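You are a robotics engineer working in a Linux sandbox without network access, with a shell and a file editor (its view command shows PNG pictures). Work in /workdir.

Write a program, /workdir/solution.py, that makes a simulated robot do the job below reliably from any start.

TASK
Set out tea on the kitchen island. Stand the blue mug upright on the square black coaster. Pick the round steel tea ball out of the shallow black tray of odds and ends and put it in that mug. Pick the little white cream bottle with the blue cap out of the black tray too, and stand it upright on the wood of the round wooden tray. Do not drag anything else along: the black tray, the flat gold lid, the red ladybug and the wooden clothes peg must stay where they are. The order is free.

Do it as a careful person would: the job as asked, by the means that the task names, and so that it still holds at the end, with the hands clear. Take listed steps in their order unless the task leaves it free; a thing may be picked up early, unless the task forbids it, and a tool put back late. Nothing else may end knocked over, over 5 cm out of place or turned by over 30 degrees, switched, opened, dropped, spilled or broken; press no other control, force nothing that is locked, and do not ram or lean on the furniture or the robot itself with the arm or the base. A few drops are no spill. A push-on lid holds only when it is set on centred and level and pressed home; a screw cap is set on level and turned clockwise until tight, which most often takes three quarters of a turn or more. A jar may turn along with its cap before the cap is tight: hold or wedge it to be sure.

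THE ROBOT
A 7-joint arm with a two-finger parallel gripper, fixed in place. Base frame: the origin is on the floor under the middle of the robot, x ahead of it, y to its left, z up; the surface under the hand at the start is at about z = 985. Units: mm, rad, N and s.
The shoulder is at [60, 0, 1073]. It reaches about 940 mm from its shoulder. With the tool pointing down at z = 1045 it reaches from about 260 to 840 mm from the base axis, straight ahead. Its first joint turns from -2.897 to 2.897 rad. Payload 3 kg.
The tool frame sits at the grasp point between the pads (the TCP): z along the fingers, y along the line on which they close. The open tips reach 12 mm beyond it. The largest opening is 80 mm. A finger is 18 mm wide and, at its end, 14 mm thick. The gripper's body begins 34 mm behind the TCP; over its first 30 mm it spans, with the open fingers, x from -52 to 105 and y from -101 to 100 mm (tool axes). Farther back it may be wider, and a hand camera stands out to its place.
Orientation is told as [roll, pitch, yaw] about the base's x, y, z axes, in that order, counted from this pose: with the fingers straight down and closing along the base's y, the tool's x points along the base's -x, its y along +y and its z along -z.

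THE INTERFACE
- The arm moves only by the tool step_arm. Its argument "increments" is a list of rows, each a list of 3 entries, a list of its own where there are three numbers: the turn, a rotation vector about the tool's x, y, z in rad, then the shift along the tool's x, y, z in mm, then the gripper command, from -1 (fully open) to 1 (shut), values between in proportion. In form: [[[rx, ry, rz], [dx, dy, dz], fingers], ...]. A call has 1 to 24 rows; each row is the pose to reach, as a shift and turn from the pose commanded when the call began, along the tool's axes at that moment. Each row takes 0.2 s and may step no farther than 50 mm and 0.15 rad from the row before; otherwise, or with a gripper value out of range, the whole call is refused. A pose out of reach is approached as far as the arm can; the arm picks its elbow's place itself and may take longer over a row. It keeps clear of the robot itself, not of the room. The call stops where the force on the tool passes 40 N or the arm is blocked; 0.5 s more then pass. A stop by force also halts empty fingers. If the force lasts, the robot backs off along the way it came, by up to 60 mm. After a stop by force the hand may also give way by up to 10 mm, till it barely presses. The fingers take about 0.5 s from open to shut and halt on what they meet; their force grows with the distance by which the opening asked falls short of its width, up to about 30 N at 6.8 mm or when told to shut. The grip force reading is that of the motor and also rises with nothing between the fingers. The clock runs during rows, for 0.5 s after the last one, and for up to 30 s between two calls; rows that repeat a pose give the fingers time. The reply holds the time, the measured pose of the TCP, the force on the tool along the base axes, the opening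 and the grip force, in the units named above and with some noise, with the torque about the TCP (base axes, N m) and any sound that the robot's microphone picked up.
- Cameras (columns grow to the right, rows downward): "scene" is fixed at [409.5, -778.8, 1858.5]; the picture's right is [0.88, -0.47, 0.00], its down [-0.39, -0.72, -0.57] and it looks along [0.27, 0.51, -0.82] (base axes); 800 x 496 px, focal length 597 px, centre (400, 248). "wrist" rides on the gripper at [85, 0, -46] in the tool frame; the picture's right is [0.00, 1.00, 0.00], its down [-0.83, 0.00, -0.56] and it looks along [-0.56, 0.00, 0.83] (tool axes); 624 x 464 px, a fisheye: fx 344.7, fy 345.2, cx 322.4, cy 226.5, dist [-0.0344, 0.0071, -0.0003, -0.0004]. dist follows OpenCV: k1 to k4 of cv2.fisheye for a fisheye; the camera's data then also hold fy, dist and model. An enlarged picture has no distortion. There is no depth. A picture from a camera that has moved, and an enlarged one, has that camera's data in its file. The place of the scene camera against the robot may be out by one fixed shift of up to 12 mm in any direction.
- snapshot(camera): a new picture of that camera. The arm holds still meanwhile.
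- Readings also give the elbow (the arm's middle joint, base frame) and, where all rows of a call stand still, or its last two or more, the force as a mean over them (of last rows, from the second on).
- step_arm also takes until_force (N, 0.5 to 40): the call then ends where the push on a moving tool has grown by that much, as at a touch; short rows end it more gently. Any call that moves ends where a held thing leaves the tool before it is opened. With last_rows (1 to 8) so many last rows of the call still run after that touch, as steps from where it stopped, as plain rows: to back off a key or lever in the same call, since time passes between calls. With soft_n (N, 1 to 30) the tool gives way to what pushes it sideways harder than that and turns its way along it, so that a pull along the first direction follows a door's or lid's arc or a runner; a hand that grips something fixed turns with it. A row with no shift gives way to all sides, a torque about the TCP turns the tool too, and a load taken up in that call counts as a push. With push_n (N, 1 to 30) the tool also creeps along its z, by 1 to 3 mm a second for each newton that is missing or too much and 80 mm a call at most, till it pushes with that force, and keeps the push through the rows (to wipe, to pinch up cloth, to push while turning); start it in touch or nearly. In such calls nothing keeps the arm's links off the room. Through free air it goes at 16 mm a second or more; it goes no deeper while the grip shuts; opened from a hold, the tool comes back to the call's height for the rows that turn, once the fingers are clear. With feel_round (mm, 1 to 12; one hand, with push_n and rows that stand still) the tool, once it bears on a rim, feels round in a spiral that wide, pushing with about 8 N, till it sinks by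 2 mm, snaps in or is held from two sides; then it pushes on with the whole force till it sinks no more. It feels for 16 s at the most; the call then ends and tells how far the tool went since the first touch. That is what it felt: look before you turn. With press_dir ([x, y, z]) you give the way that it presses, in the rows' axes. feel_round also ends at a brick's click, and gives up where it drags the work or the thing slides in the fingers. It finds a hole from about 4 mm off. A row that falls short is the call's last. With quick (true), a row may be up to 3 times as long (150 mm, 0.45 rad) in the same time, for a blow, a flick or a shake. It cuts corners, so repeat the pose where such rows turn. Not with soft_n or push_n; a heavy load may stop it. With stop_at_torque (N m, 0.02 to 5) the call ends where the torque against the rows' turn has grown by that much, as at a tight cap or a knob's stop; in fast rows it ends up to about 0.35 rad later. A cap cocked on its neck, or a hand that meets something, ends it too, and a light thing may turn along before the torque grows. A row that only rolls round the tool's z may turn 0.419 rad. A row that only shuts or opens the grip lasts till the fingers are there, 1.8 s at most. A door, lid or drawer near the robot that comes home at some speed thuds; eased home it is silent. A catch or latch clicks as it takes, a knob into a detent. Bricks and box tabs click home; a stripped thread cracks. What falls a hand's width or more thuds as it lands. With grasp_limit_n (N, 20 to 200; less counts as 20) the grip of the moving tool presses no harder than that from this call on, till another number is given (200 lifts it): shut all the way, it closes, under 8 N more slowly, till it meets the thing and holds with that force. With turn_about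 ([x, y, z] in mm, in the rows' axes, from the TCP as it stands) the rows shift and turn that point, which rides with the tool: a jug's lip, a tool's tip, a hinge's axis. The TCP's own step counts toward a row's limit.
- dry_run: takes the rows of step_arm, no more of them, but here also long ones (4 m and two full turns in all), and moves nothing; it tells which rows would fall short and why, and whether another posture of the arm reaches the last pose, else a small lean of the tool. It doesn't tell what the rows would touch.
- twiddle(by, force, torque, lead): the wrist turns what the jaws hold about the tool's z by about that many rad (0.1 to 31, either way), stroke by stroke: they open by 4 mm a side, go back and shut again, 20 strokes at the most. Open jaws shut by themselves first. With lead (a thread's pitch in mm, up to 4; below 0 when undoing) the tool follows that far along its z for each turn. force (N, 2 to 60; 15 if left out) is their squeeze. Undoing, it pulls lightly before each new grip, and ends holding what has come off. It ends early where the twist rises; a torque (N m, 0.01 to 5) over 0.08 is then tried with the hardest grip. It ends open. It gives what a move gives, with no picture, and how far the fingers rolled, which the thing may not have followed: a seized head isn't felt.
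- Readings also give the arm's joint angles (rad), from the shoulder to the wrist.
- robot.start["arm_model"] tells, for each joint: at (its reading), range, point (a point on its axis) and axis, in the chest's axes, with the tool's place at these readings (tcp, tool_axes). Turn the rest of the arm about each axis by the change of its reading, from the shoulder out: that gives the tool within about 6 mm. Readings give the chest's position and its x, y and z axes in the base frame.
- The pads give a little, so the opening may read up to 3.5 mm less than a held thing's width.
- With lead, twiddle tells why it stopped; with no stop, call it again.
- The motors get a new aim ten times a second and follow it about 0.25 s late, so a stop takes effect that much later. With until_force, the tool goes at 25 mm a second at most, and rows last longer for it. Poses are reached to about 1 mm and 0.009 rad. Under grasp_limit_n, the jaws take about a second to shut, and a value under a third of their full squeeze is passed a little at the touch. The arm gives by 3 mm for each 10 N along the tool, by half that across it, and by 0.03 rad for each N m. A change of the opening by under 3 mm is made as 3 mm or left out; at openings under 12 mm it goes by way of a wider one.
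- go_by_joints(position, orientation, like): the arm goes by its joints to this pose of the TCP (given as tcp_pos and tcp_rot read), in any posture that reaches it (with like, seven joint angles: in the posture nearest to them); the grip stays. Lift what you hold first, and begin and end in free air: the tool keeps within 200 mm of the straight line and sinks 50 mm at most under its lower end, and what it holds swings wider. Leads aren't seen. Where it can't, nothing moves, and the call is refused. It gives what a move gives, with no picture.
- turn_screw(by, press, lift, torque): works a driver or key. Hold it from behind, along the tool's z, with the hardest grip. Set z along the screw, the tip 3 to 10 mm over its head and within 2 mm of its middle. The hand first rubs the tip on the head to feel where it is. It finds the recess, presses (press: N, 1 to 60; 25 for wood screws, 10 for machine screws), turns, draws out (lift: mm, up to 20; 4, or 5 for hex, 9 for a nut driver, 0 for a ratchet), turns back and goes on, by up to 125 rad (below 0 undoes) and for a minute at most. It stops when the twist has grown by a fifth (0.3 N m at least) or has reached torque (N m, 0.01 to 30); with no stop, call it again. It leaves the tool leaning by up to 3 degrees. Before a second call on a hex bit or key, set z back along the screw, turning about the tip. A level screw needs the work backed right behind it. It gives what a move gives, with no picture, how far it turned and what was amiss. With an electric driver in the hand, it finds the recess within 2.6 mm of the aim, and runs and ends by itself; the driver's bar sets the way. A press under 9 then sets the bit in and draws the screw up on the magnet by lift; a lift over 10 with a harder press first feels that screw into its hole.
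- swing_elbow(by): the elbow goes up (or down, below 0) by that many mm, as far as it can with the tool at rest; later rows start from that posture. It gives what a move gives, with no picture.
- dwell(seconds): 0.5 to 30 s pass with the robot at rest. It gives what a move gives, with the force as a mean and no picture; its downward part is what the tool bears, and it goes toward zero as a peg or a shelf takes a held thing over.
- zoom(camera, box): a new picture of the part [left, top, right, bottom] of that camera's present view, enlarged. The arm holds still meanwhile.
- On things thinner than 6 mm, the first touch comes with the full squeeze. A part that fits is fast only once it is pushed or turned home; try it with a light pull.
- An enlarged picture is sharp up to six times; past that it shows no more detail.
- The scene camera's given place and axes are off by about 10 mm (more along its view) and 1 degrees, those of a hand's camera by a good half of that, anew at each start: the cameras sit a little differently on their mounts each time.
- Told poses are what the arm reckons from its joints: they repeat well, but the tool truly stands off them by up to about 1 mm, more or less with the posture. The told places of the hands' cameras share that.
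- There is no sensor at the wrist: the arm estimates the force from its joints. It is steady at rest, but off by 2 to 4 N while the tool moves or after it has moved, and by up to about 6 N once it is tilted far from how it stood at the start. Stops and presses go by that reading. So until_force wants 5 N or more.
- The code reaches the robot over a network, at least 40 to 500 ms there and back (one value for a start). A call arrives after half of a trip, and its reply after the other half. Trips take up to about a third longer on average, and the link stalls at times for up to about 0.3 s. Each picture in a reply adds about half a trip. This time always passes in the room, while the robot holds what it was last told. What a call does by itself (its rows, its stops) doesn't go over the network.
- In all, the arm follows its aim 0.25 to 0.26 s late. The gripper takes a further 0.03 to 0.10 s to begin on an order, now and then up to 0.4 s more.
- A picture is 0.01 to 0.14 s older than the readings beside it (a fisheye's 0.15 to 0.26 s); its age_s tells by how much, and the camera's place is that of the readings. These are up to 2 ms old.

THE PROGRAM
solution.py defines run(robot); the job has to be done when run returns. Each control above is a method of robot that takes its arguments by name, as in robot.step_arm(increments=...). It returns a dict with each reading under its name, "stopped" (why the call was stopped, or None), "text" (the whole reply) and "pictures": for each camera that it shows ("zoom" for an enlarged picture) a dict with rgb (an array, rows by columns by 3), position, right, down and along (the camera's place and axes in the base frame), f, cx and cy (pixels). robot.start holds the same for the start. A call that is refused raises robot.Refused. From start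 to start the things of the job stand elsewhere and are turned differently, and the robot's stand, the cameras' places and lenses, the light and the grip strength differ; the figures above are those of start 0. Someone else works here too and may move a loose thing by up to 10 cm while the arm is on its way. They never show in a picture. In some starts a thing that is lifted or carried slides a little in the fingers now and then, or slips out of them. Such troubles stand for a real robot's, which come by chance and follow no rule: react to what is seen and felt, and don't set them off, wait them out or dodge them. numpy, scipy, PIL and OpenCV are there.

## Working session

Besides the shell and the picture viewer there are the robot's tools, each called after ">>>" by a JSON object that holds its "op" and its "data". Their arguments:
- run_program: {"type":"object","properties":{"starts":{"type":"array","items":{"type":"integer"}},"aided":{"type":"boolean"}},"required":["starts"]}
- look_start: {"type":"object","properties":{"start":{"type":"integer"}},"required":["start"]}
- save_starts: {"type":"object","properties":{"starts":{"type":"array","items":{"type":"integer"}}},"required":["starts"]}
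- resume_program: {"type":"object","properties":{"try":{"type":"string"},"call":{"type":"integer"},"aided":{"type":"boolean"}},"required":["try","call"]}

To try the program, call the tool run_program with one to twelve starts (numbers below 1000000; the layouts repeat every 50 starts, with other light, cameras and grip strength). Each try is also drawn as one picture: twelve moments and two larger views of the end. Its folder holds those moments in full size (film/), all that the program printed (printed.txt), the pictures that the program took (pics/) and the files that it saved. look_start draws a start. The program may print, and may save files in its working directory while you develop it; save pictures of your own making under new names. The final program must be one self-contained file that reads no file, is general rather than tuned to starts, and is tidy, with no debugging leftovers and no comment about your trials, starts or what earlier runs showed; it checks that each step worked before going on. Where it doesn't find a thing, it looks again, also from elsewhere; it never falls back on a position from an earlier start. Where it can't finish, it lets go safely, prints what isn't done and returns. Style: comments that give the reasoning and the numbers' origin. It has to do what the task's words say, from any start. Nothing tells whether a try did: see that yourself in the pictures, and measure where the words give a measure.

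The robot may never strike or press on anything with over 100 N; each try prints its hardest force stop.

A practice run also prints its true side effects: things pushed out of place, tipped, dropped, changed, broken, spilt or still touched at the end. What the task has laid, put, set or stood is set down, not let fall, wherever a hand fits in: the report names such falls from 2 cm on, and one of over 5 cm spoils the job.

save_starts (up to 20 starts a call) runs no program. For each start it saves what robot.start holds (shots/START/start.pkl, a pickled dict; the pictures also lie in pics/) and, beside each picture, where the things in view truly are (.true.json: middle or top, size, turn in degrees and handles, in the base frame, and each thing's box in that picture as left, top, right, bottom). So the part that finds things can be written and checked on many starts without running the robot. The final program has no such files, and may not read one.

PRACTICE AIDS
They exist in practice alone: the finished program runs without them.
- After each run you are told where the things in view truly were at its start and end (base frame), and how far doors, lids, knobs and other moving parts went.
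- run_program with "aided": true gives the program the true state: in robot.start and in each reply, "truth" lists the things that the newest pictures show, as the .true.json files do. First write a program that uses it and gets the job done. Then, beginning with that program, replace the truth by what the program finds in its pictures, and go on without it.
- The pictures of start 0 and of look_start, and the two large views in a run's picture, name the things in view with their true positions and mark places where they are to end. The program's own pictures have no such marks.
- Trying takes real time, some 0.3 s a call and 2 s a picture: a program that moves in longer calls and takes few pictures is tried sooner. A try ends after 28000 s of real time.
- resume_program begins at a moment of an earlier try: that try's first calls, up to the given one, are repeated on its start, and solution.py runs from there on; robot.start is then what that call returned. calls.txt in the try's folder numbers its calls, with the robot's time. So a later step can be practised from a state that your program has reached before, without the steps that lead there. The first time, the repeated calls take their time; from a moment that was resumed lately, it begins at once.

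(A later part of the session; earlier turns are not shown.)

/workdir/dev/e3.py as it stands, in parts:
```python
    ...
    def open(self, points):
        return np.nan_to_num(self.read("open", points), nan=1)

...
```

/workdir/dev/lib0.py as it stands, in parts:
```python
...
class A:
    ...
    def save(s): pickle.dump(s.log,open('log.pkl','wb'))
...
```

View /workdir/dev/m859.png

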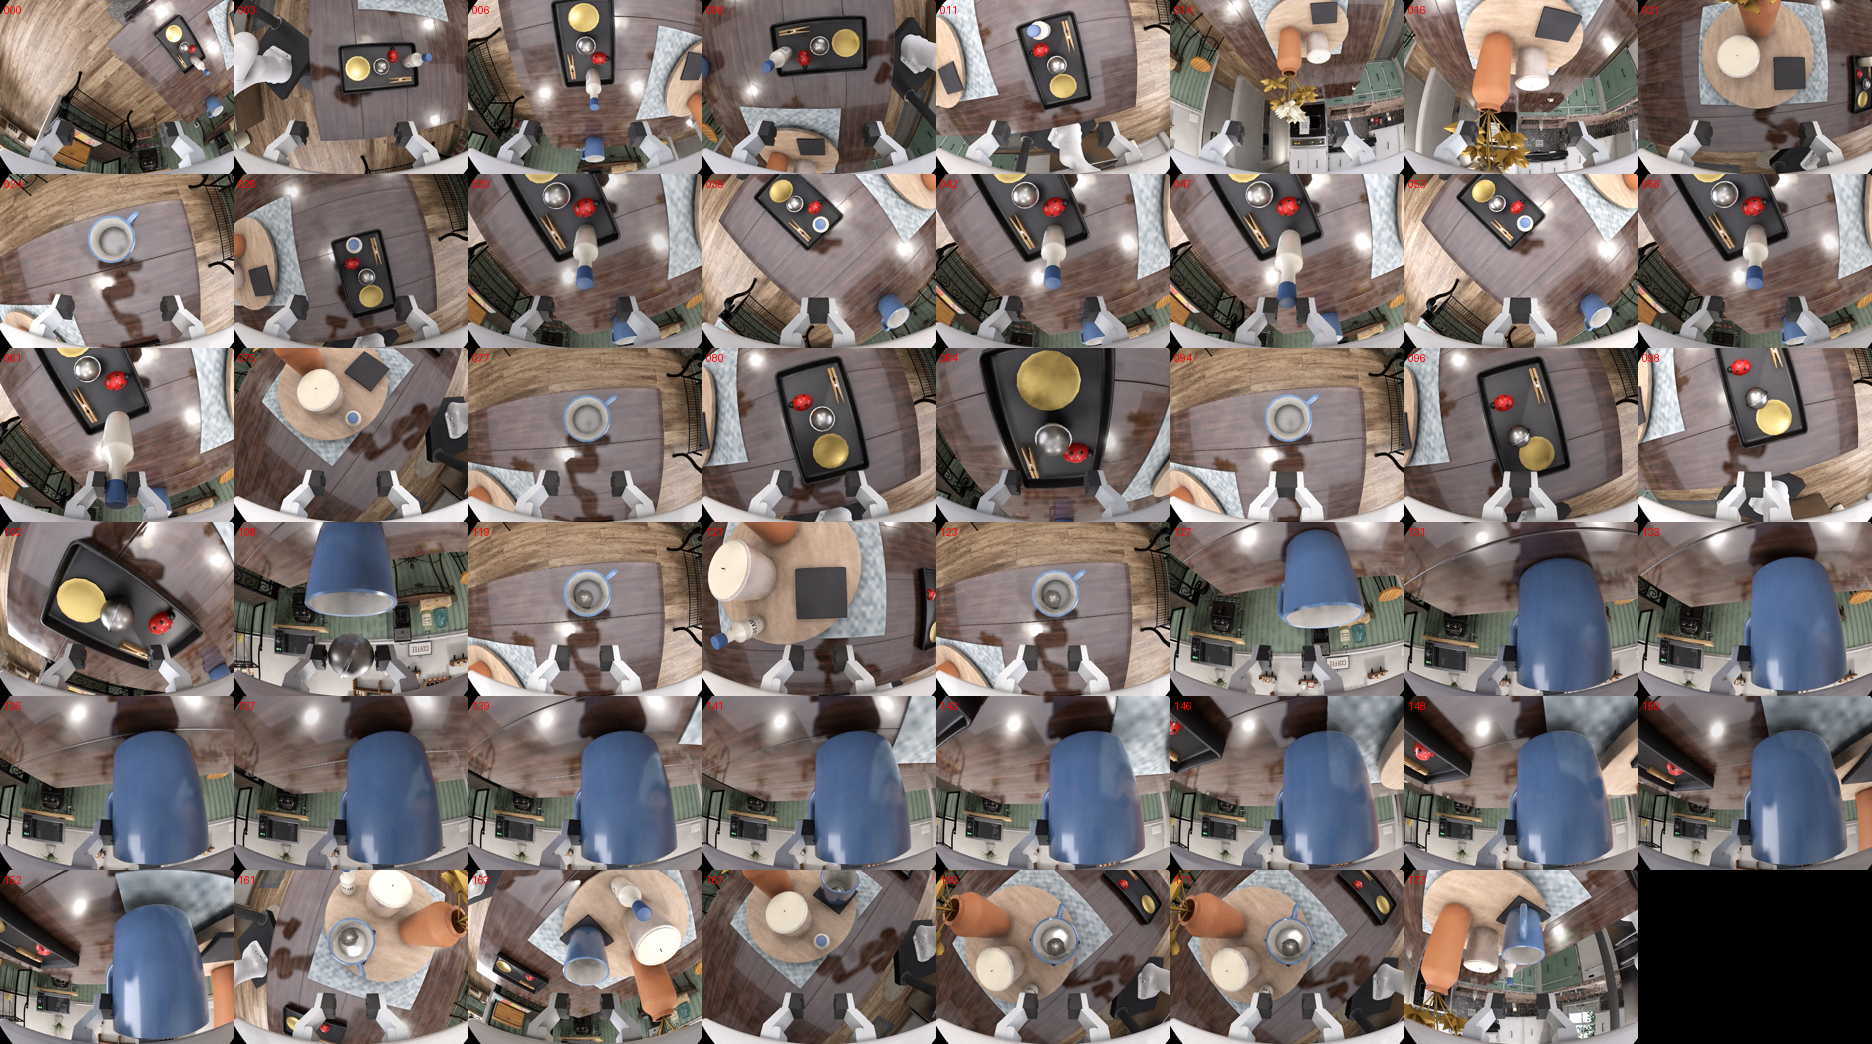

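View /workdir/dev/m850.png

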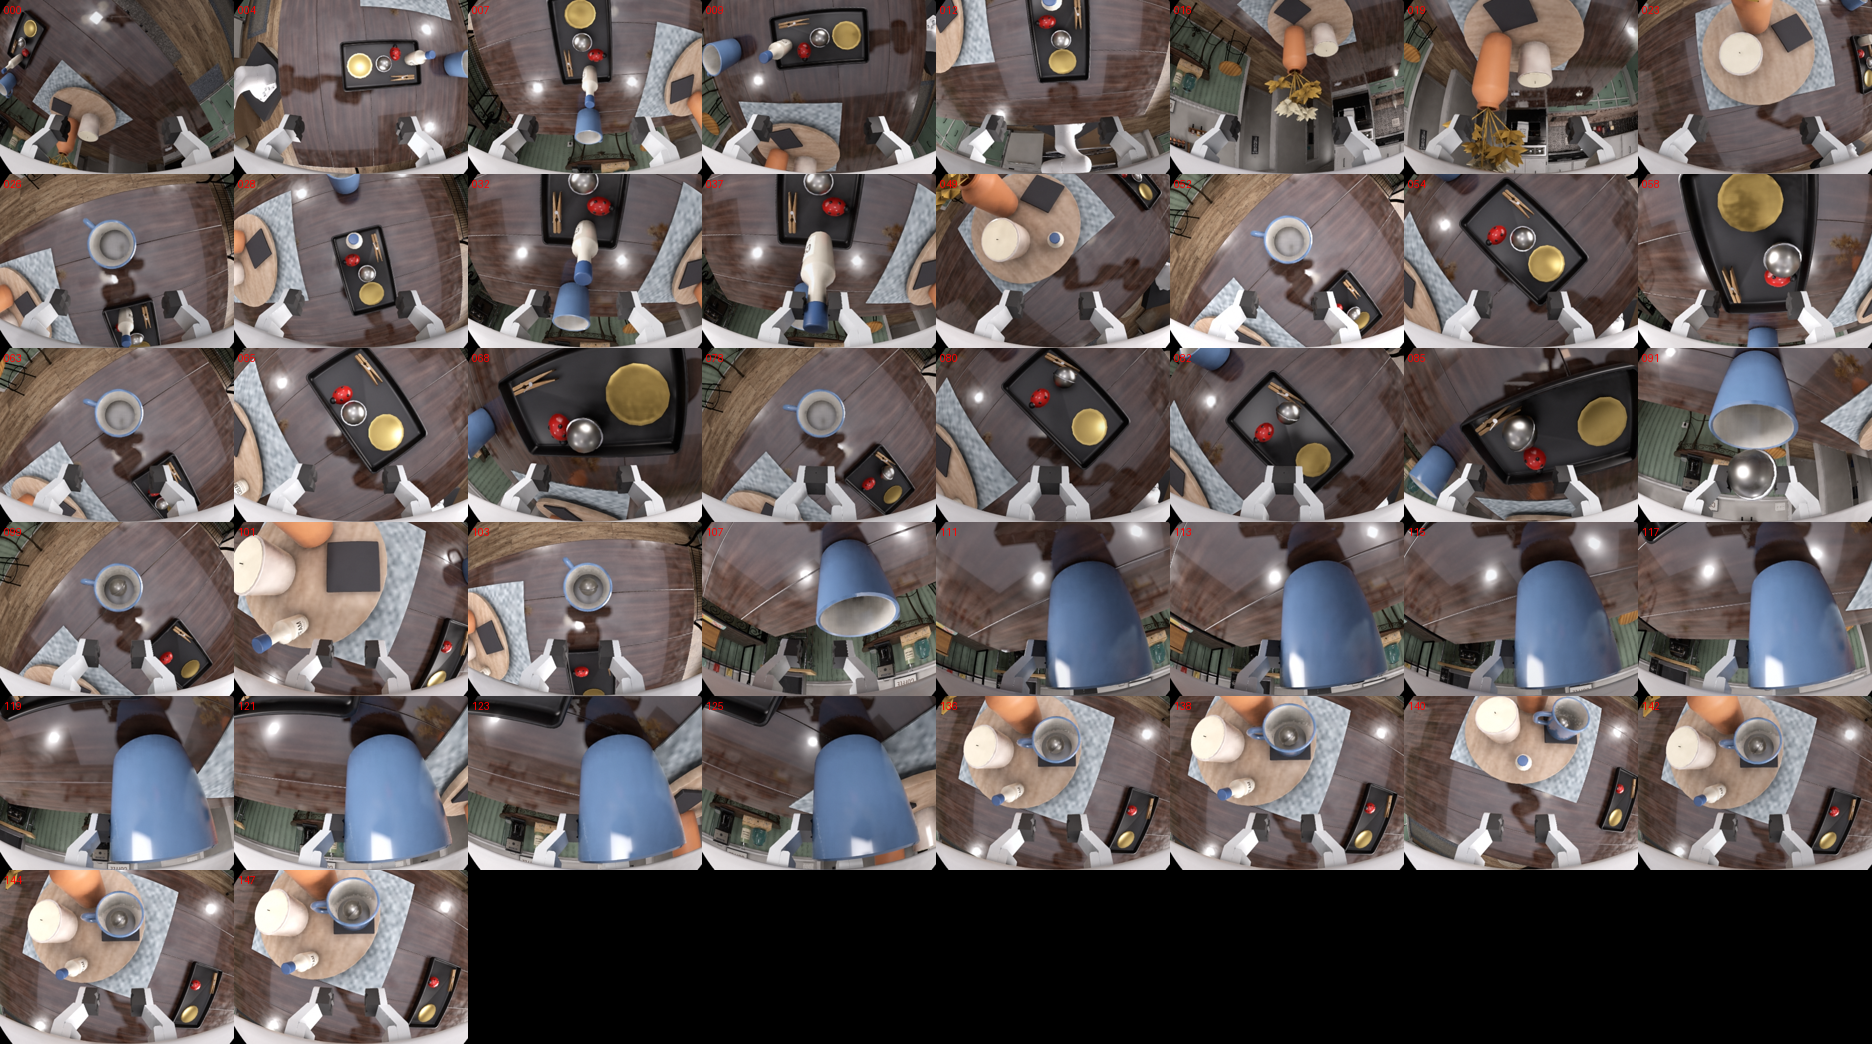

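View /workdir/dev/m865.png

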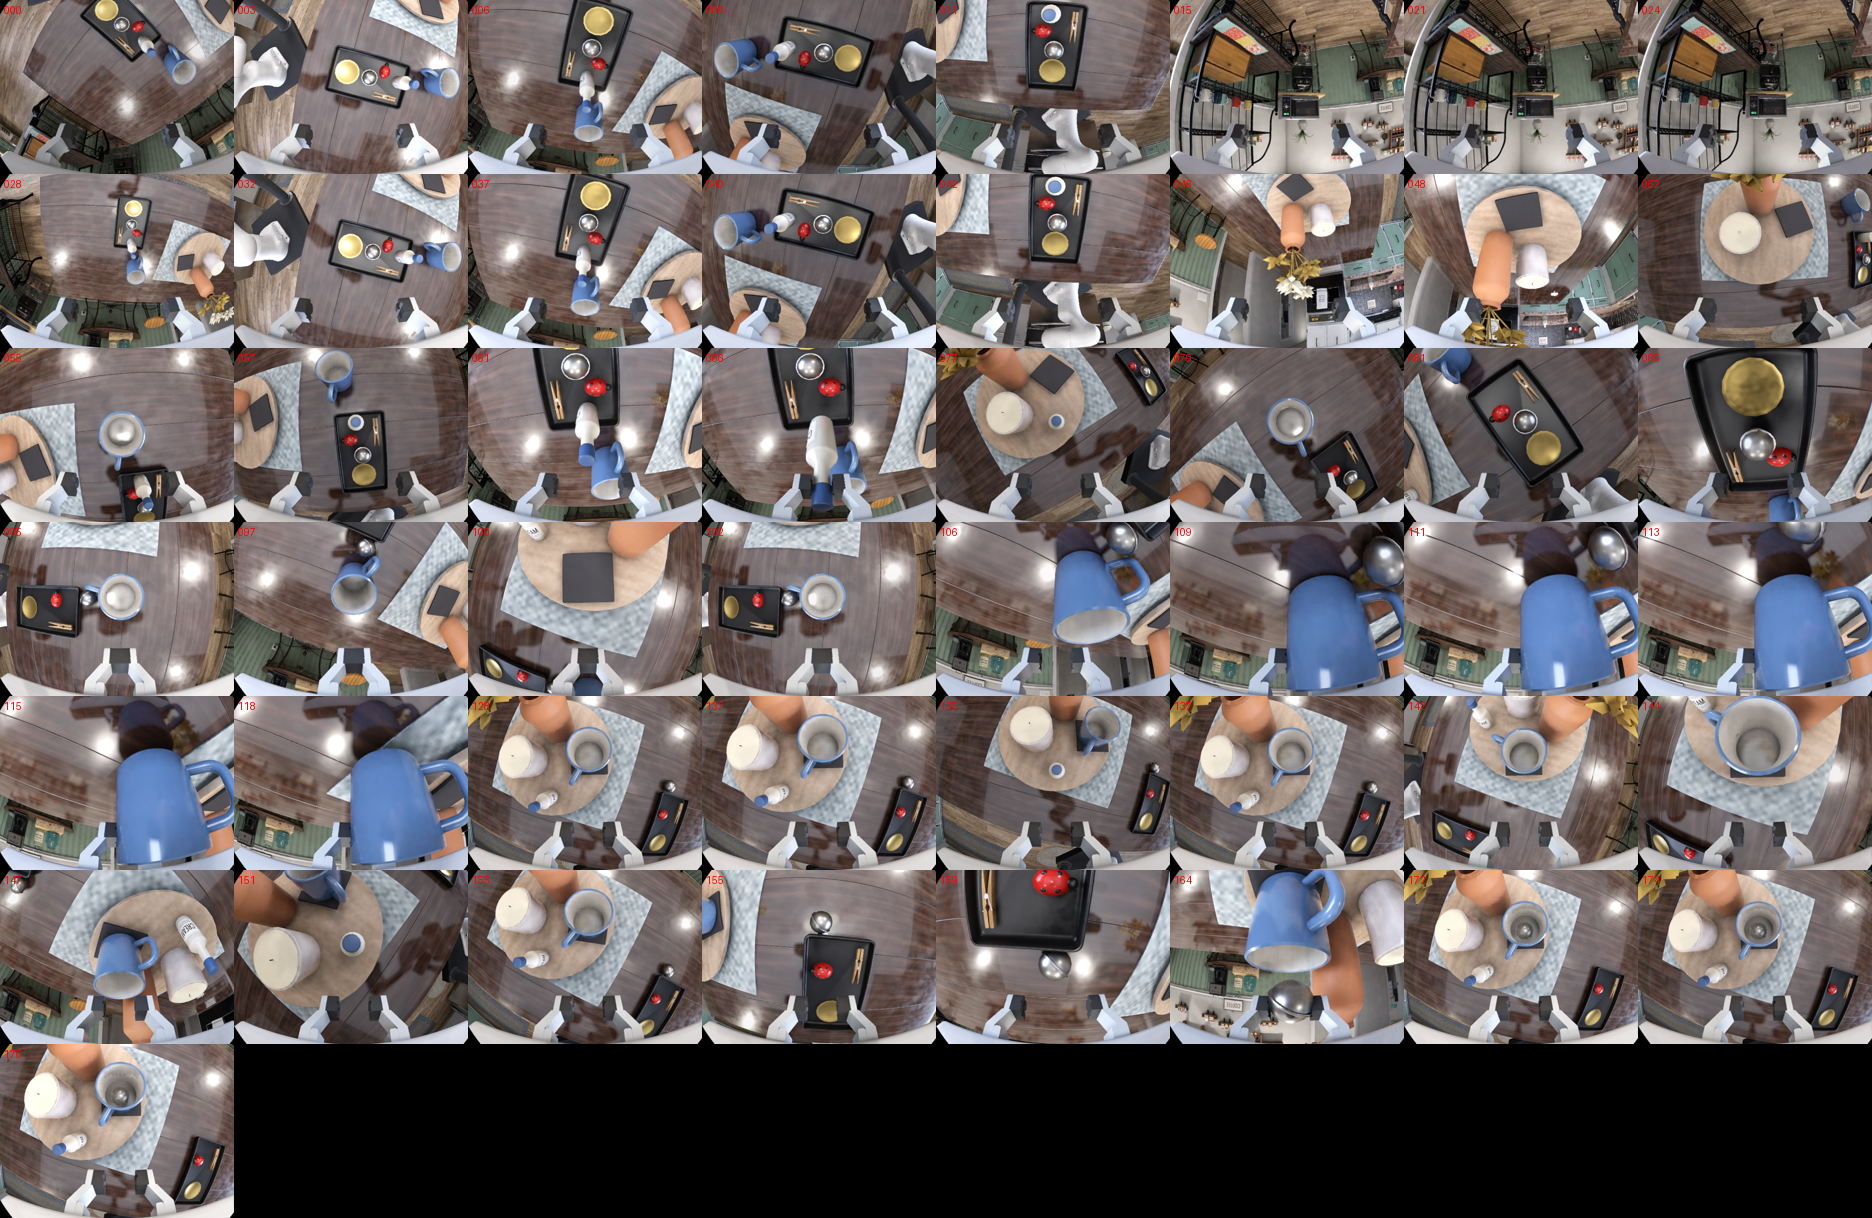

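```bash
cd /workdir; cat src/d_job.py
```

```text
# ---------------------------------------------------------------------------------------------- the job

FLOWER_TOP = WOOD + 330
ALOFT = np.r_[SHOULDER[:2], FLOWER_TOP + 90]        # over the shoulder, at a height where the hand meets nothing
SWING = 1.4                         # how far the raised arm turns to either side: short of the mast
CAP_GRIP = BOTTLE_HEIGHT - 17       # low on the cap, with the tips beside the neck, so that a slide loses nothing
CAP_OPENING = 56                    # 20 mm to spare on each side of the cap
BALL_GRIP = 7       # the TCP above the ball's middle: the tips pass its equator by 5 mm and stay over the floor
SLIDE = 28                          # how far the bottle or the mug can slide and still be held
LIFT, HOVER = SLIDE + 24, SLIDE + 7     # the black tray's wall is 21 mm high
SKIM = 20           # the mug's height over what it crosses: less than the fingers reach into it
MUG_LEEWAY = 8      # tilting in the pads, a well held mug touches down up to 6 mm early; a slid one 10 or more
RIM_OPENING = 26    # 11 mm to spare on each side of the mug's wall


def mug_balls(mug):
    """Balls that cover the mug, for keeping it clear of things while it is carried."""
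    rings = [np.c_[mug[:3] + (MUG_RADIUS - r) * heading(circle(8)) + z * UP, np.full(8, r + 1)]
             for z, r in ((8, 8), (35, 16), (72, 16))]
    return np.vstack(rings + [np.r_[mug[:3] + 65 * heading(mug[3]) + z * UP, 16] for z in (37, 67)])


def bottle_balls(bottle):
    """They reach 15 mm under its foot; with the usual margin, that leaves room for any slide."""
    return np.array([[*(bottle[:3] + z * UP), BOTTLE_RADIUS] for z in np.linspace(BOTTLE_RADIUS - 15, 75, 5)])


def rim_grip(foot, yaw, lean, side):
    """Poses that pinch the mug's wall, with the mug on the hand's right (side 1) or left (side -1).

    The mug's weight levers against the pinch, so the fingers reach in as deep as they can: to 4 mm short of
    where the gripper's body meets the rim, which a leaning hand does sooner.
    """
    depth = np.interp(abs(lean), np.radians([0, 20, 34, 52]), [28, 23, 16, 5])
    wall = foot[..., :3] + (MUG_RADIUS - 2) * side * heading(yaw + np.pi / 2) - 3 * np.sin(lean) * heading(yaw)
    return pose_at(wall + (MUG_HEIGHT - depth) * UP, yaw, lean)


def carried(place, grip, pose):
    """Where an upright thing that was gripped at its place is once the hand has gone on to `pose`."""
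    foot = pose[:3] + tool_axes(pose) @ tool_axes(grip).T @ (place[:3] - grip[:3])
    return np.r_[foot, place[3] + pose[5] - grip[5]]


def room_to_grip(poses, lift, obstacles, opening):
    """The least margin at the poses, with the thing lifted, and with the hand backed off."""
    stages = poses, shifted(poses, lift * UP), backed_off(poses)
    return np.min([room(stage, obstacles, fingers(opening)) for stage in stages], 0)


class Job:
    def __init__(self, robot):
        self.robot, self.arm = robot, Arm(robot)
        self.mount = np.zeros(6)
        self.casts = [colour_cast(robot.start["pictures"]["wrist"]["rgb"])]
        self.at = {}                # the places of the things, as last seen
        self.vase_doubt = 90.0      # how far off a first sight of the vase, with no calibration, may be
        self.held = None            # the name of the thing in the fingers
        self.load = NOTHING         # its balls in the tool frame
        self.origin = None          # the pose and the opening with which to put it back after trouble
        self.doubted = None         # the place at which a last look has not found its thing
        self.ball_rides = False     # whether the ball has gone into the mug, and so goes where that goes

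    # What is known of the room.

    def level(self, points):
        """The height of what a thing would stand on at points [x, y]."""
        z = np.full(len(points), ISLAND)
        if "tray" in self.at:
            z[self.inside("tray", TRAY_SIZE, points)] = TRAY_FLOOR
        if "wood" in self.at:
            z[apart(points, self.at["wood"]) < WOOD_RADIUS] = WOOD
        return z

    def level_or_coaster(self, points):
        z = self.level(points)
        if "coaster" in self.at:
            z[self.inside("coaster", COASTER_SIDE, points)] = self.at["coaster"][2] + COASTER_THICKNESS
        return z

    def inside(self, name, size, points):
        place = self.at[name]
        own_axes = heading(place[3] + np.array([0, np.pi / 2]))[:, :2]
        return (np.abs((points[:, :2] - place[:2]) @ own_axes.T) < size / 2).all(1)

    def standing_things(self, *but):
        """Upright cylinders (x, y, radius, bottom, top) round everything tall."""
        doubt = self.vase_doubt
        shapes = {"vase": [(0, 40 + doubt, 0, 182), (0, 60 + doubt, 182, 219), (0, 85 + doubt, 209, 330)],
                  "candle": [(0, 46, 0, 96)],
                  "bottle": [(0, BOTTLE_RADIUS, 0, BOTTLE_HEIGHT)],
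                  "mug": [(0, MUG_RADIUS, 0, MUG_HEIGHT), (55, 12, 0, 82), (70, 12, 0, 82)]}
        return [(*(place[:3] + out * heading(place[3]))[:2], radius, place[2] + bottom, place[2] + top)
                for name, place in self.at.items() if name not in but
                for out, radius, bottom, top in shapes.get(name, [])]

    def obstacles(self, *but):
        flat = [(0, 0, 3000, 0, ISLAND)]
        if "wood" in self.at:
            flat.append((*self.at["wood"][:2], WOOD_RADIUS, 0, WOOD))
        if "coaster" in self.at:
            coaster = self.at["coaster"]
            flat.append((*coaster[:2], COASTER_SIDE / np.sqrt(2), 0, coaster[2] + COASTER_THICKNESS))
        if "tray" in self.at and "tray" not in but:
            tray = self.at["tray"]
            flat += [(*(tray[:3] + out * heading(tray[3]))[:2], 85, 0, TRAY_RIM) for out in (-55, 0, 55)]
        if "vase" not in self.at:       # the flowers may be anywhere that the hand could meet them
            flat.append((*(SHOULDER[:2] + 1000 * unit(self.arm.pose[:2] - SHOULDER[:2])), 700, 0, FLOWER_TOP))
        return flat + self.standing_things(*but)

    def low_things(self):
        """What the finger tips could meet in the black tray: its floor, its walls and the odds and ends."""
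        tray = self.at["tray"]
        half = TRAY_SIZE / 2 + 2
        wall = [(x, y) for x in np.linspace(-half[0], half[0], 55) for y in (-half[1], half[1])]
        wall += [(x, y) for x in (-half[0], half[0]) for y in np.linspace(-half[1], half[1], 32)]
        low = [(*(tray[:3] + x * heading(tray[3]) + y * heading(tray[3] + np.pi / 2))[:2], 4, 0, TRAY_RIM + 1)
               for x, y in wall]
        low += [(*tray[:2], 125, 0, TRAY_FLOOR), (*self.at["lid"][:2], 35, 0, TRAY_FLOOR + 4)]
        if "ladybug" in self.at:
            low += [(*self.at["ladybug"][:2], r, 0, TRAY_FLOOR + z) for r, z in ((22, 9), (16, 15), (9, 19))]
        if "peg" in self.at:
            peg = self.at["peg"]
            low += [(*(peg[:3] + out * heading(peg[3]))[:2], 8, 0, TRAY_FLOOR + 10) for out in range(-30, 31, 6)]
        return low

    # Going and looking.

    def burden(self):
        return np.vstack([fingers(self.arm.opening), self.load])

    def travel(self, *goals):
        """Go to the first of the goals to which there is a way, mending the arm's posture first where need be."""
        if self.arm.is_twisted() and not self.held:
            with suppress(Trouble, self.robot.Refused):
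                self.withdraw()
                self.arm.untwist()
        self.go(*goals)

    def go(self, *goals):
        for goal in goals:
            way = route(self.arm.pose, goal, self.obstacles(self.held), self.burden(), self.held in ("bottle", "mug"))
            if way is not None:
                return self.arm.move(*way, step=30 if self.held == "mug" else 42)
        raise Stuck("no free way for the arm")

    def withdraw(self):
        """Take the hand well clear of everything."""
        bearings, yaws = combinations(np.linspace(-SWING, SWING, 15), YAWS)
        poses = pose_at(ALOFT + 400 * heading(bearings), yaws)
        worth = np.minimum(room(poses, self.obstacles()), 100) - 0.05 * length(self.arm.pose, poses)
        self.go(poses[worth.argmax()])

    def turning(self, poses):
        return np.abs(poses[:, 5] - self.arm.pose[5])

    def snapshot(self):
        picture = self.robot.snapshot(camera="wrist")["pictures"]["wrist"]
        if len(self.casts) < 7:         # from the survey's wide views; close ones are filled by one colour
            self.casts.append(colour_cast(picture["rgb"]))
        return View(picture, np.median(self.casts, 0), self.mount)

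    def look_at(self, point, distance, yaw=None, slant=0.0, but=()):
        """A picture of the point from that distance, `slant` off the vertical and with the hand near `yaw`.

        The picture is free of the fingers from 0 to 45 degrees off the tool's axis; the point goes near the
        middle of that. Room for the arm and a clear line of sight come before the wishes.
        """
        yaws, leans, dips, distances = combinations(
            YAWS, np.radians(np.arange(-30, 41, 10)), np.radians([18, 28]), distance * np.array([1, 1.3]))
        axes = tool_axes(pose_at(point, yaws, leans))
        sight = np.cos(dips)[:, None] * axes[:, :, 2] - np.sin(dips)[:, None] * axes[:, :, 0]
        poses = pose_at(point - distances[:, None] * sight - axes @ CAMERA, yaws, leans)
        margin = room(poses, self.obstacles(self.held), self.burden())
        share = np.linspace(0.2, 1, 9)
        cone = point - (distances[:, None] * share)[..., None] * sight[:, None]
        blocked = np.maximum(-clearance(cone, 50 * (1 - share), self.standing_things(*but)), 0)
        cost = (40 * np.abs(np.arccos(np.minimum(-sight[:, 2], 1)) - slant) + 25 * (distances / distance - 1)
                + (3 * self.turning(poses) if yaw is None else 25 * np.abs(wrap(yaws - yaw)))
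                + 0.7 * blocked - np.minimum(margin, 30))
        order = np.argsort(cost)
        self.travel(*poses[order[margin[order] >= 12][:50:10]])
        return self.snapshot()

    def middle(self, name):
        return self.at[name][:3] + LOOKS[name].height * UP

    def note(self, views, name, near, radius, level):
        """Keep the thing's place if it is found."""
        place = find(views, name, near, radius, level)
        if place is not None:
            self.at[name] = place
        return place is not None

    def sight(self, view, name, radius, enough=None):
        """Search near the thing's last place and note the new one; gives how far it lies off, or None."""
        last, level = self.at[name], self.level_or_coaster
        if name == "coaster":       # the mug may stand on it
            level = self.level
            view.hide(self.standing_things("vase"))
        place = find([view], name, last, radius, level, enough)
        if place is None:
            return None
        if name == "mug":
            place[3] = last[3]
        self.at[name] = place
        return apart(place, last)

    def locate(self, name):
        """Look at a thing from close above; where it isn't, look from ever farther off and from other sides."""
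        last = self.at[name]
        for misses in range(7):
            if misses:
                view = self.look_at(self.middle(name), 220 + 40 * misses, self.arm.pose[5] + 2, 0.3, but=[name])
                if self.sight(view, name, 130 + 70 * misses) is None:
                    continue
            for _ in range(2):      # only a sight from straight above is exact
                view = self.look_at(self.middle(name), 210, but=[name])
                off = self.sight(view, name, 130)
                if off is None:
                    break
                if off < 25:
                    return view
            self.at[name] = last
        raise Stuck(f"the {name} is not to be seen")

    def locate_mug(self):
        views = [self.locate("mug")]
        while (direction := handle_direction(views, self.at["mug"])) is None:
            if len(views) == 4:
                raise Stuck("the mug's handle is not to be seen")
            views.append(self.look_at(self.middle("mug"), 250, self.arm.pose[5] + 2, 0.4, but=["mug"]))
        self.at["mug"][3] = direction
        return views[0]

    def is_still_there(self, name):
        """A last look from where the hand is: someone may have moved the thing meanwhile.

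        The view is not the best, so a poor match will do if it is within the 8 mm that the fingers can spare.
        Along the line of sight the place is told some three times less well than across it. If the thing has been
        seen from above at the very place that was doubted before, the view is at fault: the blue mug may stand
        behind the blue cap, or glare may hide its rim.
        """
        view, last, middle = self.snapshot(), self.at[name], self.middle(name)
        seen = self.sight(view, name, 30, 0.65 * LOOKS[name].enough) is not None
        shift, sight = self.middle(name) - middle, unit(middle - view.eye)
        in_place = seen and np.linalg.norm(shift - 2 / 3 * dot(shift, sight) * sight) < 8
        if in_place or (self.doubted is not None and apart(self.doubted, last) < 3):
            self.at[name], self.doubted = last, None        # the look from above was the more exact one
            return True
        self.doubted = last.copy()
        return False

    def confirm(self, name):
        if not self.is_still_there(name):
            raise Trouble(f"the {name} is no longer where it was")

    # The survey.

    def sweep(self):
        """Pictures from above the flowers, to either side in turn; that also takes the arm out of the scene's way."""
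        ahead = np.clip(bearing(np.array(self.robot.start["tcp_pos"])), -SWING, SWING)
        for turn in dict.fromkeys(np.clip(ahead + np.array([0, 0.6, -0.6, 1.2, -1.2]), -SWING, SWING)):
            with suppress(Trouble):
                self.travel(pose_at(ALOFT + 400 * heading(turn), turn))
            yield [self.robot.snapshot(camera=camera)["pictures"][camera] for camera in ("wrist", "scene")]

    def find_roughly(self, first_pictures):
        """Find the lid (for the black tray), the vase (for the wooden one) and the mug, in uncalibrated pictures.

        The room's clutter can match by up to 0.7, so the search goes on till each has been seen clearly better.
        """
        levels = {"lid": TRAY_FLOOR, "vase": WOOD, "mug": ISLAND}
        sights, unsure = dict.fromkeys(levels, Sight(0, None)), levels
        for pictures in chain([first_pictures], self.sweep()):
            views = [View(picture, colour_cast(picture["rgb"]), np.zeros(6)) for picture in pictures]
            for name in unsure:
                if (sight := clearest(views, name, SHOULDER, 1100, levels[name])).score > sights[name].score:
                    sights[name] = sight
            if not (unsure := [name for name in levels if sights[name].score < 0.76]):
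                break
        if missing := [name for name in levels if sights[name].place is None]:
< truncated lines 283-412 >
...: put back what is still held, note where a lost thing fell, and get the hand clear."""
        if self.held and self.arm.grip(0) > 2:
            grip, opening = self.origin
            with suppress(Trouble):         # with no way back, it is set down right here
                self.travel(shifted(grip, LIFT * UP))
            with suppress(Trouble):
                self.arm.feel(shifted(self.arm.pose, (grip[2] - 14 - self.arm.pose[2]) * UP), 6)
            self.note_load()
            with suppress(Trouble):
                self.let_go(opening)
        elif self.held:
            self.note_load()
        self.held, self.load = None, NOTHING
        with suppress(Trouble):
            self.rise(min(self.arm.pose[2] + 50, WOOD + BOTTLE_HEIGHT + 40))

    def note_load(self):
        self.at[self.held][:2] = riding(self.load, self.arm.pose[None])[0].mean(0)[:2]

    def first_carriable(self, name, plans, balls):
        """The best of the plans (worth, grip, pose to set down at) along which the thing can be carried."""
        for _, pick, put in sorted(plans, key=lambda plan: -plan[0]):
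            load = np.vstack([fingers(0), in_hand(balls, pick)])
            if route(shifted(pick, LIFT * UP), shifted(put, HOVER * UP), self.obstacles(name), load, True):
                return pick, put
        raise Stuck(f"no way to bring the {name} to its place")

    # The bottle.

    def bottle_is_set(self):
        self.locate("bottle")
        bottle = self.at["bottle"]
        on_wood = apart(bottle, self.at["wood"]) < WOOD_RADIUS - BOTTLE_RADIUS
        return on_wood and not self.inside("coaster", COASTER_SIDE + 2 * BOTTLE_RADIUS, bottle[None])[0]

    def free_spots(self):
        """Spots on the bare wood for the bottle, and their worth: well inside, and out of the mug's way."""
        spots = patch(self.at["wood"], WOOD_RADIUS - BOTTLE_RADIUS - 18, 10)
        spots = spots[apart(spots, self.at["coaster"]) > COASTER_SIDE / np.sqrt(2) + BOTTLE_RADIUS + 15]
        feet = np.c_[spots, np.full(len(spots), WOOD)]
        gaps = clearance(feet[:, None] + 40 * UP, BOTTLE_RADIUS, self.standing_things("bottle"))
        feet, gaps = feet[gaps > 15], gaps[gaps > 15]
        worth = 0.2 * np.minimum(gaps, 40) - 0.4 * np.maximum(apart(feet, self.at["wood"]), 100)
        with suppress(Stuck):
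            pick, put = self.plan_mug("bottle")
            path = rows_through([shifted(pick, 60 * UP), shifted(put, SLIDE * UP), put, backed_off(put)], 30)
            balls = np.vstack([HAND, in_hand(mug_balls(self.at["mug"]), pick)])
            for index, (x, y, _) in enumerate(feet):
                gap = clearance(riding(balls, path), balls[:, 3], [(x, y, BOTTLE_RADIUS, 0, WOOD + BOTTLE_HEIGHT)])
                worth[index] += 0.6 * min(gap.min(), 35)
        return feet, worth

    def plan_bottle(self):
        """The grip on the cap and the pose for setting down. They share one lean, so the bottle stays upright."""
        obstacles, (feet, comfort) = self.obstacles("bottle"), self.free_spots()
        spot, yaws = combinations(np.arange(len(feet)), YAWS[::2])
        plans = []
        for lean in np.radians([0, 12, 24, 35, 45, 55, 65]):
            picks = pose_at(self.at["bottle"][:3] + CAP_GRIP * UP, YAWS, lean)
            puts = pose_at(feet[spot] + CAP_GRIP * UP, yaws, lean)
            pick_room, put_room = (room_to_grip(poses, LIFT, obstacles, CAP_OPENING) for poses in (picks, puts))
            # Turning takes time, and the bottle is safest when it is not long in the air.
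            worth = (np.minimum(pick_room, 30)[:, None] + np.minimum(put_room, 30) - 100 * (put_room < 10)
                     + comfort[spot] - 25 * lean - 4 * np.abs(picks[:, None, 5] - puts[:, 5]))
            i, j = np.unravel_index(worth.argmax(), worth.shape)
            if min(pick_room[i], put_room[j]) > 5:
                plans.append((worth[i, j], picks[i], puts[j]))
        return self.first_carriable("bottle", plans, bottle_balls(self.at["bottle"]))

    def set_bottle(self):
        pick, put = self.plan_bottle()
        self.arm.opening = CAP_OPENING
        self.travel(shifted(pick, 50 * UP))
        self.confirm("bottle")
        self.take_hold("bottle", pick, (12, 24), bottle_balls(self.at["bottle"]))
        self.lift(LIFT)
        if sag(self.snapshot(), carried(self.at["bottle"], pick, self.arm.pose)) > 8:       # up to 4 if well held
            self.check_slide(4)
        self.travel(shifted(put, HOVER * UP))
        self.touch_down(put)
        self.let_go(46)
        self.at["bottle"] = np.r_[put[:2], WOOD, 0]

    # The tea ball.

    def ball_is_in(self):
        view, mug = self.locate_mug(), self.at["mug"]
        if self.ball_rides or apart(self.at["ball"], mug) < MUG_RADIUS:
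            self.at["ball"][:2] = mug[:2]
            self.ball_rides = holds_ball(view, mug) or holds_ball(
                self.look_at(self.middle("mug"), 210, self.arm.pose[5] + 2, but=["mug"]), mug)
        if not self.ball_rides:
            view = self.locate("ball")
            self.note([view], "ladybug", self.at["tray"], 100, TRAY_FLOOR)      # a falling ball may have nudged it
            self.ball_rides = apart(self.at["ball"], mug) < MUG_RADIUS
        return self.ball_rides

    def plan_ball(self):
        """The grip on the ball and the opening to come with.

        The tips have to be free both open and shut, or they would sweep something along. In a tight spot, a roll
        lifts one of them over the wall or the ladybug.
        """
        overs, ease = self.over_mug()
        centre, obstacles, low = self.middle("ball"), self.obstacles("tray"), self.low_things()
        yaws, leans, rolls = combinations(YAWS, np.radians([0, 18, 34]), np.radians([0, -10, 10, -15, 15, -20, 20]))
        poses = pose_at(centre, yaws, leans, rolls)
        poses = shifted(poses, -BALL_GRIP * tool_axes(poses)[:, :, 2])
        margin = np.minimum(room(poses, obstacles), room(backed_off(poses), obstacles))
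        onward = np.max(ease - 8 * np.abs(poses[:, None, 5] - overs[:, 5]), 1)      # little turning with the ball
        plans = []
        for opening in (56, 51, 47):        # the flange is 43 mm across, the ball 38 from pole to pole
            sweep = np.vstack([fingers(opening), fingers(38)])
            tips = clearance(riding(sweep, poses), sweep[:, 3], low + obstacles)
            worth = (6 * np.minimum(tips, 7) + 20 * np.minimum(tips, 1.5) + 1.2 * opening
                     + np.minimum(margin, 25) - 100 * (margin < 5) + onward - 20 * leans - 25 * np.abs(rolls))
            i = worth.argmax()
            if margin[i] >= 5 and tips[i] > -2:
                plans.append((worth[i], poses[i], opening))
        if not plans:
            raise Stuck("no way to get the fingers round the ball")
        return max(plans, key=lambda plan: plan[0])[1:]

    def over_mug(self):
        """Poses that hold the ball 20 mm clear over the mug's mouth, and their worth: upright is best."""
        yaws, leans = combinations(YAWS, np.radians(np.arange(0, 46, 5)))
        poses = pose_at(self.middle("mug") + (BALL_RADIUS + 20) * UP, yaws, leans)
        poses = shifted(poses, -(BALL_GRIP + 1) * tool_axes(poses)[:, :, 2])
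        margin = np.minimum(room(poses, self.obstacles()), room(shifted(poses, -55 * UP), self.obstacles("mug")))
        if margin.max() < 5:
            raise Stuck("no way to reach over the mug")
        return poses[margin >= 5], (np.minimum(margin, 20) - 50 * leans)[margin >= 5]

    def put_ball_in(self):
        pick, self.arm.opening = self.plan_ball()
        self.travel(shifted(pick, -55 * tool_axes(pick)[:, 2]))
        self.confirm("ball")
        self.take_hold("ball", pick, (32, 45), np.array([[*self.middle("ball"), BALL_RADIUS + 2]]))
        self.lift(LIFT)
        for _ in range(4):
            overs, ease = self.over_mug()
            self.travel(over := overs[np.argmax(ease - 8 * self.turning(overs))])
            if self.is_still_there("mug"):
                break
            self.locate_mug()
        else:
            raise Trouble("the mug does not stay put")
        self.lower_into_mug(over)

    def lower_into_mug(self, over):
        """Bring the ball down into the mouth as far as the hand fits: till the finger tips are just over the rim.

        Round the ball they span 71 of the mouth's 73 mm, so deeper in they would wedge, with no room to open.
        """
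        self.check_hold()
        self.arm.feel(shifted(over, -27 * UP), 5)
        self.check_hold()
        self.arm.grip(52)
        if self.arm.grip(26) < 31:      # gripped anyhow, the ball would read 35 mm or more
            self.held, self.load, self.ball_rides = None, NOTHING, True
        self.arm.move(over, step=15)
        if self.held:
            raise Trouble("the ball does not come out of the fingers")

    # The mug.

    def mug_is_set(self):
        if apart(self.at["mug"], self.at["coaster"]) > 2 * MUG_RADIUS:
            return False
        self.locate("mug")
        for turn in (0, 1.5, 1.5):      # under the mug only about one side of the coaster shows
            view = self.look_at(self.middle("coaster"), 280, self.arm.pose[5] + turn, 0.6, but=["mug"])
            if self.sight(view, "coaster", 90, 0.45) is not None:
                break
        else:
            self.locate("coaster")
        return apart(self.at["mug"], self.at["coaster"]) < 8        # its whole foot, 74 mm across, is on it

    def plan_mug(self, *but):
        """The grip on the rim and the pose for setting down. They share lean and side, but not the yaw."""
        mug, obstacles = self.at["mug"], self.obstacles("mug", *but)
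        goal = self.at["coaster"][:3] + COASTER_THICKNESS * UP
        handle_there = goal + 70 * heading(mug[3] + YAWS - YAWS[:, None]) + 50 * UP     # [pick's yaw, put's yaw]
        handle_room = clearance(handle_there[:, :, None], 12, self.standing_things("mug", *but))
        plans = []
        for side, lean in zip(*combinations([1, -1], np.radians([0, 10, 20, 27, 34, 40, 46, 52, -10, -20, -30]))):
            # Held by one side of its rim, the mug hangs with its foot some 3 mm toward that side.
            picks = rim_grip(mug, YAWS, lean, side)
            puts = rim_grip(goal - 3 * side * heading(YAWS + np.pi / 2), YAWS, lean, side)
            pick_room = room_to_grip(picks, LIFT, obstacles, RIM_OPENING)
            put_room = room_to_grip(puts, SLIDE, obstacles, RIM_OPENING)
            # The outer finger needs a good 30 degrees between itself and the handle.
            pick_room = np.minimum(pick_room, 100 * (np.abs(wrap(YAWS + side * np.pi / 2 - mug[3])) - 0.55))
            margin = np.minimum(np.minimum(pick_room[:, None], put_room), handle_room)
            # Once there is ample room, the least lean is best, as it gives the deepest grip.
            spare = np.minimum(pick_room, 50)[:, None] + np.minimum(put_room, 50)
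            worth = (np.minimum(margin, AMPLE_ROOM) + 0.03 * spare - 35 * lean ** 2
                     - 1.5 * np.abs(picks[:, None, 5] - puts[:, 5]))
            i, j = np.unravel_index(worth.argmax(), worth.shape)
            if margin[i, j] > 2:
                plans.append((worth[i, j], picks[i], puts[j]))
        return self.first_carriable("mug", plans, mug_balls(mug))

    def skim_to_wood(self, put, well_held):
        """Carry the mug low over the island to the edge of the wooden tray, where there is such a way.

        Should it slide, it then comes to stand before it is out of the fingers. Dragged on, its foot could catch
        on an edge and topple it, so after every 60 mm it is compared with the picture `well_held`.
        """
        obstacles, start = self.obstacles("mug"), shifted(self.origin[0], SKIM * UP)
        stops = around(np.r_[put[:2], start[2], put[3:]], 200, 10)
        margins = room(stops, obstacles, self.burden())
        stop = stops[np.argmin(apart(stops, put) - 20 * np.minimum(margins, AMPLE_ROOM))]
        if way := level_route(start, stop, obstacles, self.burden()):
            rows = rows_through([start, *way], 30)
            for first in range(0, len(rows), 2):
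                stretch = rows[first:first + 2]
                self.origin = shifted(stretch[-1], -SKIM * UP), RIM_OPENING
                self.arm.move(*stretch)
                self.check_hold()
                if drift(well_held, view := self.snapshot()) > 3.5:     # the grain alone makes 1 or 2
                    self.check_slide(MUG_LEEWAY)
                    well_held = view

    def set_mug(self):
        if apart(self.at["mug"], self.at["coaster"]) > 2 * MUG_RADIUS:
            self.locate("coaster")
        self.locate_mug()
        mug, (pick, put) = self.at["mug"], self.plan_mug()
        self.arm.opening = RIM_OPENING
        self.travel(backed_off(pick))
        self.confirm("mug")
        self.take_hold("mug", pick, (2, 11), mug_balls(mug))
        gripped = self.snapshot()
        self.lift(SKIM)
        lifted = self.snapshot()
        if drift(gripped, lifted) > 5:      # up to 4 as the pads take its weight
            self.check_slide(MUG_LEEWAY)
        if mug[2] == ISLAND:
            self.skim_to_wood(put, lifted)
        self.travel(shifted(put, SLIDE * UP))       # so high that no slide lets its foot catch the coaster's edge
        self.touch_down(put)
        self.let_go(RIM_OPENING)
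        self.at["mug"] = carried(mug, pick, put)

    # The whole.

    def achieve(self, is_done, act):
        """Look, and act until a look shows the step done. A slip or a moved thing only costs another try."""
        for _ in range(12):
            try:
                if is_done():
                    return True
                act()
            except (Trouble, self.robot.Refused) as trouble:
                print(f"Trouble: {trouble}")
                self.recover()
                if isinstance(trouble, Stuck):
                    break
        return False


def run(robot):
    job = Job(robot)
    steps = {"the bottle on the wooden tray": (job.bottle_is_set, job.set_bottle),
             "the tea ball in the mug": (job.ball_is_in, job.put_ball_in),
             "the mug on the coaster": (job.mug_is_set, job.set_mug)}
    done = dict.fromkeys(steps, False)
    try:
        job.survey()
        # A later round checks that all still holds, and takes up what had no way before the others were done.
        for later in (False, True, True):
            for what, (is_done, act) in steps.items():
                done[what] = job.achieve(is_done, act)
            if later and all(done.values()):
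                break
    except (Trouble, robot.Refused) as trouble:
        print(f"Stopping: {trouble}")
    with suppress(Trouble, robot.Refused):
        if job.held:
            job.recover()
        job.withdraw()
    undone = [what for what in steps if not done[what]]
    print(f"Not done: {'; '.join(undone)}." if undone else "Tea is set out.")
```

```bash
cd /workdir; grep -n "^def \|^class \|    def " src/b_see.py src/c_move.py; python3 - <<'E'
from PIL import Image, ImageDraw
fs=[f'runs/053_start865/pics/{n}_wrist.png' for n in ('079','095','097','102','128','137')]
im=Image.new('RGB',(624*3,464*2))
for i,f in enumerate(fs):
    p=Image.open(f).convert('RGB'); ImageDraw.Draw(p).text((4,4),f[-13:],fill=(255,0,0)); im.paste(p,((i%3)*624,(i//3)*464))
im.save('dev/m865b.png')
E
```

```text
src/b_see.py:3:def colour_cast(rgb):
src/b_see.py:16:class View:
src/b_see.py:23:    def __init__(self, picture, cast, mount):
src/b_see.py:60:    def eye(self):
src/b_see.py:64:    def axes(self):
src/b_see.py:67:    def project(self, points):
src/b_see.py:77:    def read(self, channel, points):
src/b_see.py:82:    def shows(self, points):
src/b_see.py:85:    def hide(self, cylinders):
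src/b_see.py:91:    def in_sight(self, points):
src/b_see.py:94:    def pixel_size(self, points):
src/b_see.py:97:    def step_down(self, channel, points, outward, gap):
src/b_see.py:101:    def edge_across(self, points, outward):
src/b_see.py:111:def prism(corners, normals, low, high):
src/b_see.py:113:    def outline(places, eye):
src/b_see.py:122:def disc(radius, low, high, count, facing=1):
src/b_see.py:126:def slab(size, low, high, count):
src/b_see.py:132:def flanks(radius, low, high, count):
src/b_see.py:134:    def outline(places, eye):
src/b_see.py:144:def sphere(radius, height, count):
src/b_see.py:145:    def outline(places, eye):
src/b_see.py:154:def joined(*parts):
src/b_see.py:155:    def outline(places, eye):
src/b_see.py:187:def match(view, look, places):
src/b_see.py:206:def edges(view, look, place, reach):
src/b_see.py:220:def robust_fit(equations, stiffness, rest=0.0):
src/b_see.py:232:def plateau(values, fits):
src/b_see.py:237:def sharpen(views, look, place):
src/b_see.py:253:def find(views, name, near, radius, level, enough=None):
src/b_see.py:272:def clearest(views, name, near, radius, level):
src/b_see.py:279:def calibrate(views, places):
src/b_see.py:306:def handle_direction(views, mug):
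src/b_see.py:322:def holds_ball(view, mug):
src/b_see.py:329:def sag(view, bottle):
src/b_see.py:335:def drift(before, after):
src/c_move.py:24:def fingers(opening):
src/c_move.py:30:def bearing(point):
src/c_move.py:35:def tool_axes(poses):
src/c_move.py:39:def pose_at(point, yaw, lean=0.0, roll=0.0):
src/c_move.py:50:def shifted(poses, shift):
src/c_move.py:54:def backed_off(poses, distance=20):
src/c_move.py:59:def in_hand(balls, pose):
src/c_move.py:64:def riding(balls, poses):
src/c_move.py:68:def arm_shape(poses):
src/c_move.py:95:def clearance(centres, radii, obstacles):
src/c_move.py:106:def room(poses, obstacles, load=NOTHING):
src/c_move.py:114:def length(a, b):
src/c_move.py:119:def rows_through(poses, step):
src/c_move.py:128:def least_room(starts, ends, obstacles, load):
src/c_move.py:135:def ways_out(pose, obstacles, load, keep_lean):
src/c_move.py:153:def route(start, goal, obstacles, load, keep_lean):
src/c_move.py:173:def level_route(start, goal, obstacles, load):
src/c_move.py:181:class Arm:
src/c_move.py:184:    def __init__(self, robot):
src/c_move.py:189:    def take(self, readings):
src/c_move.py:195:    def send(self, rows, **options):
src/c_move.py:211:    def move(self, *goals, step=40):
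src/c_move.py:217:    def is_twisted(self):
src/c_move.py:222:    def untwist(self):
src/c_move.py:229:    def leave_mast(self):
src/c_move.py:235:    def feel(self, goal, force):
src/c_move.py:254:    def grip(self, opening):
```

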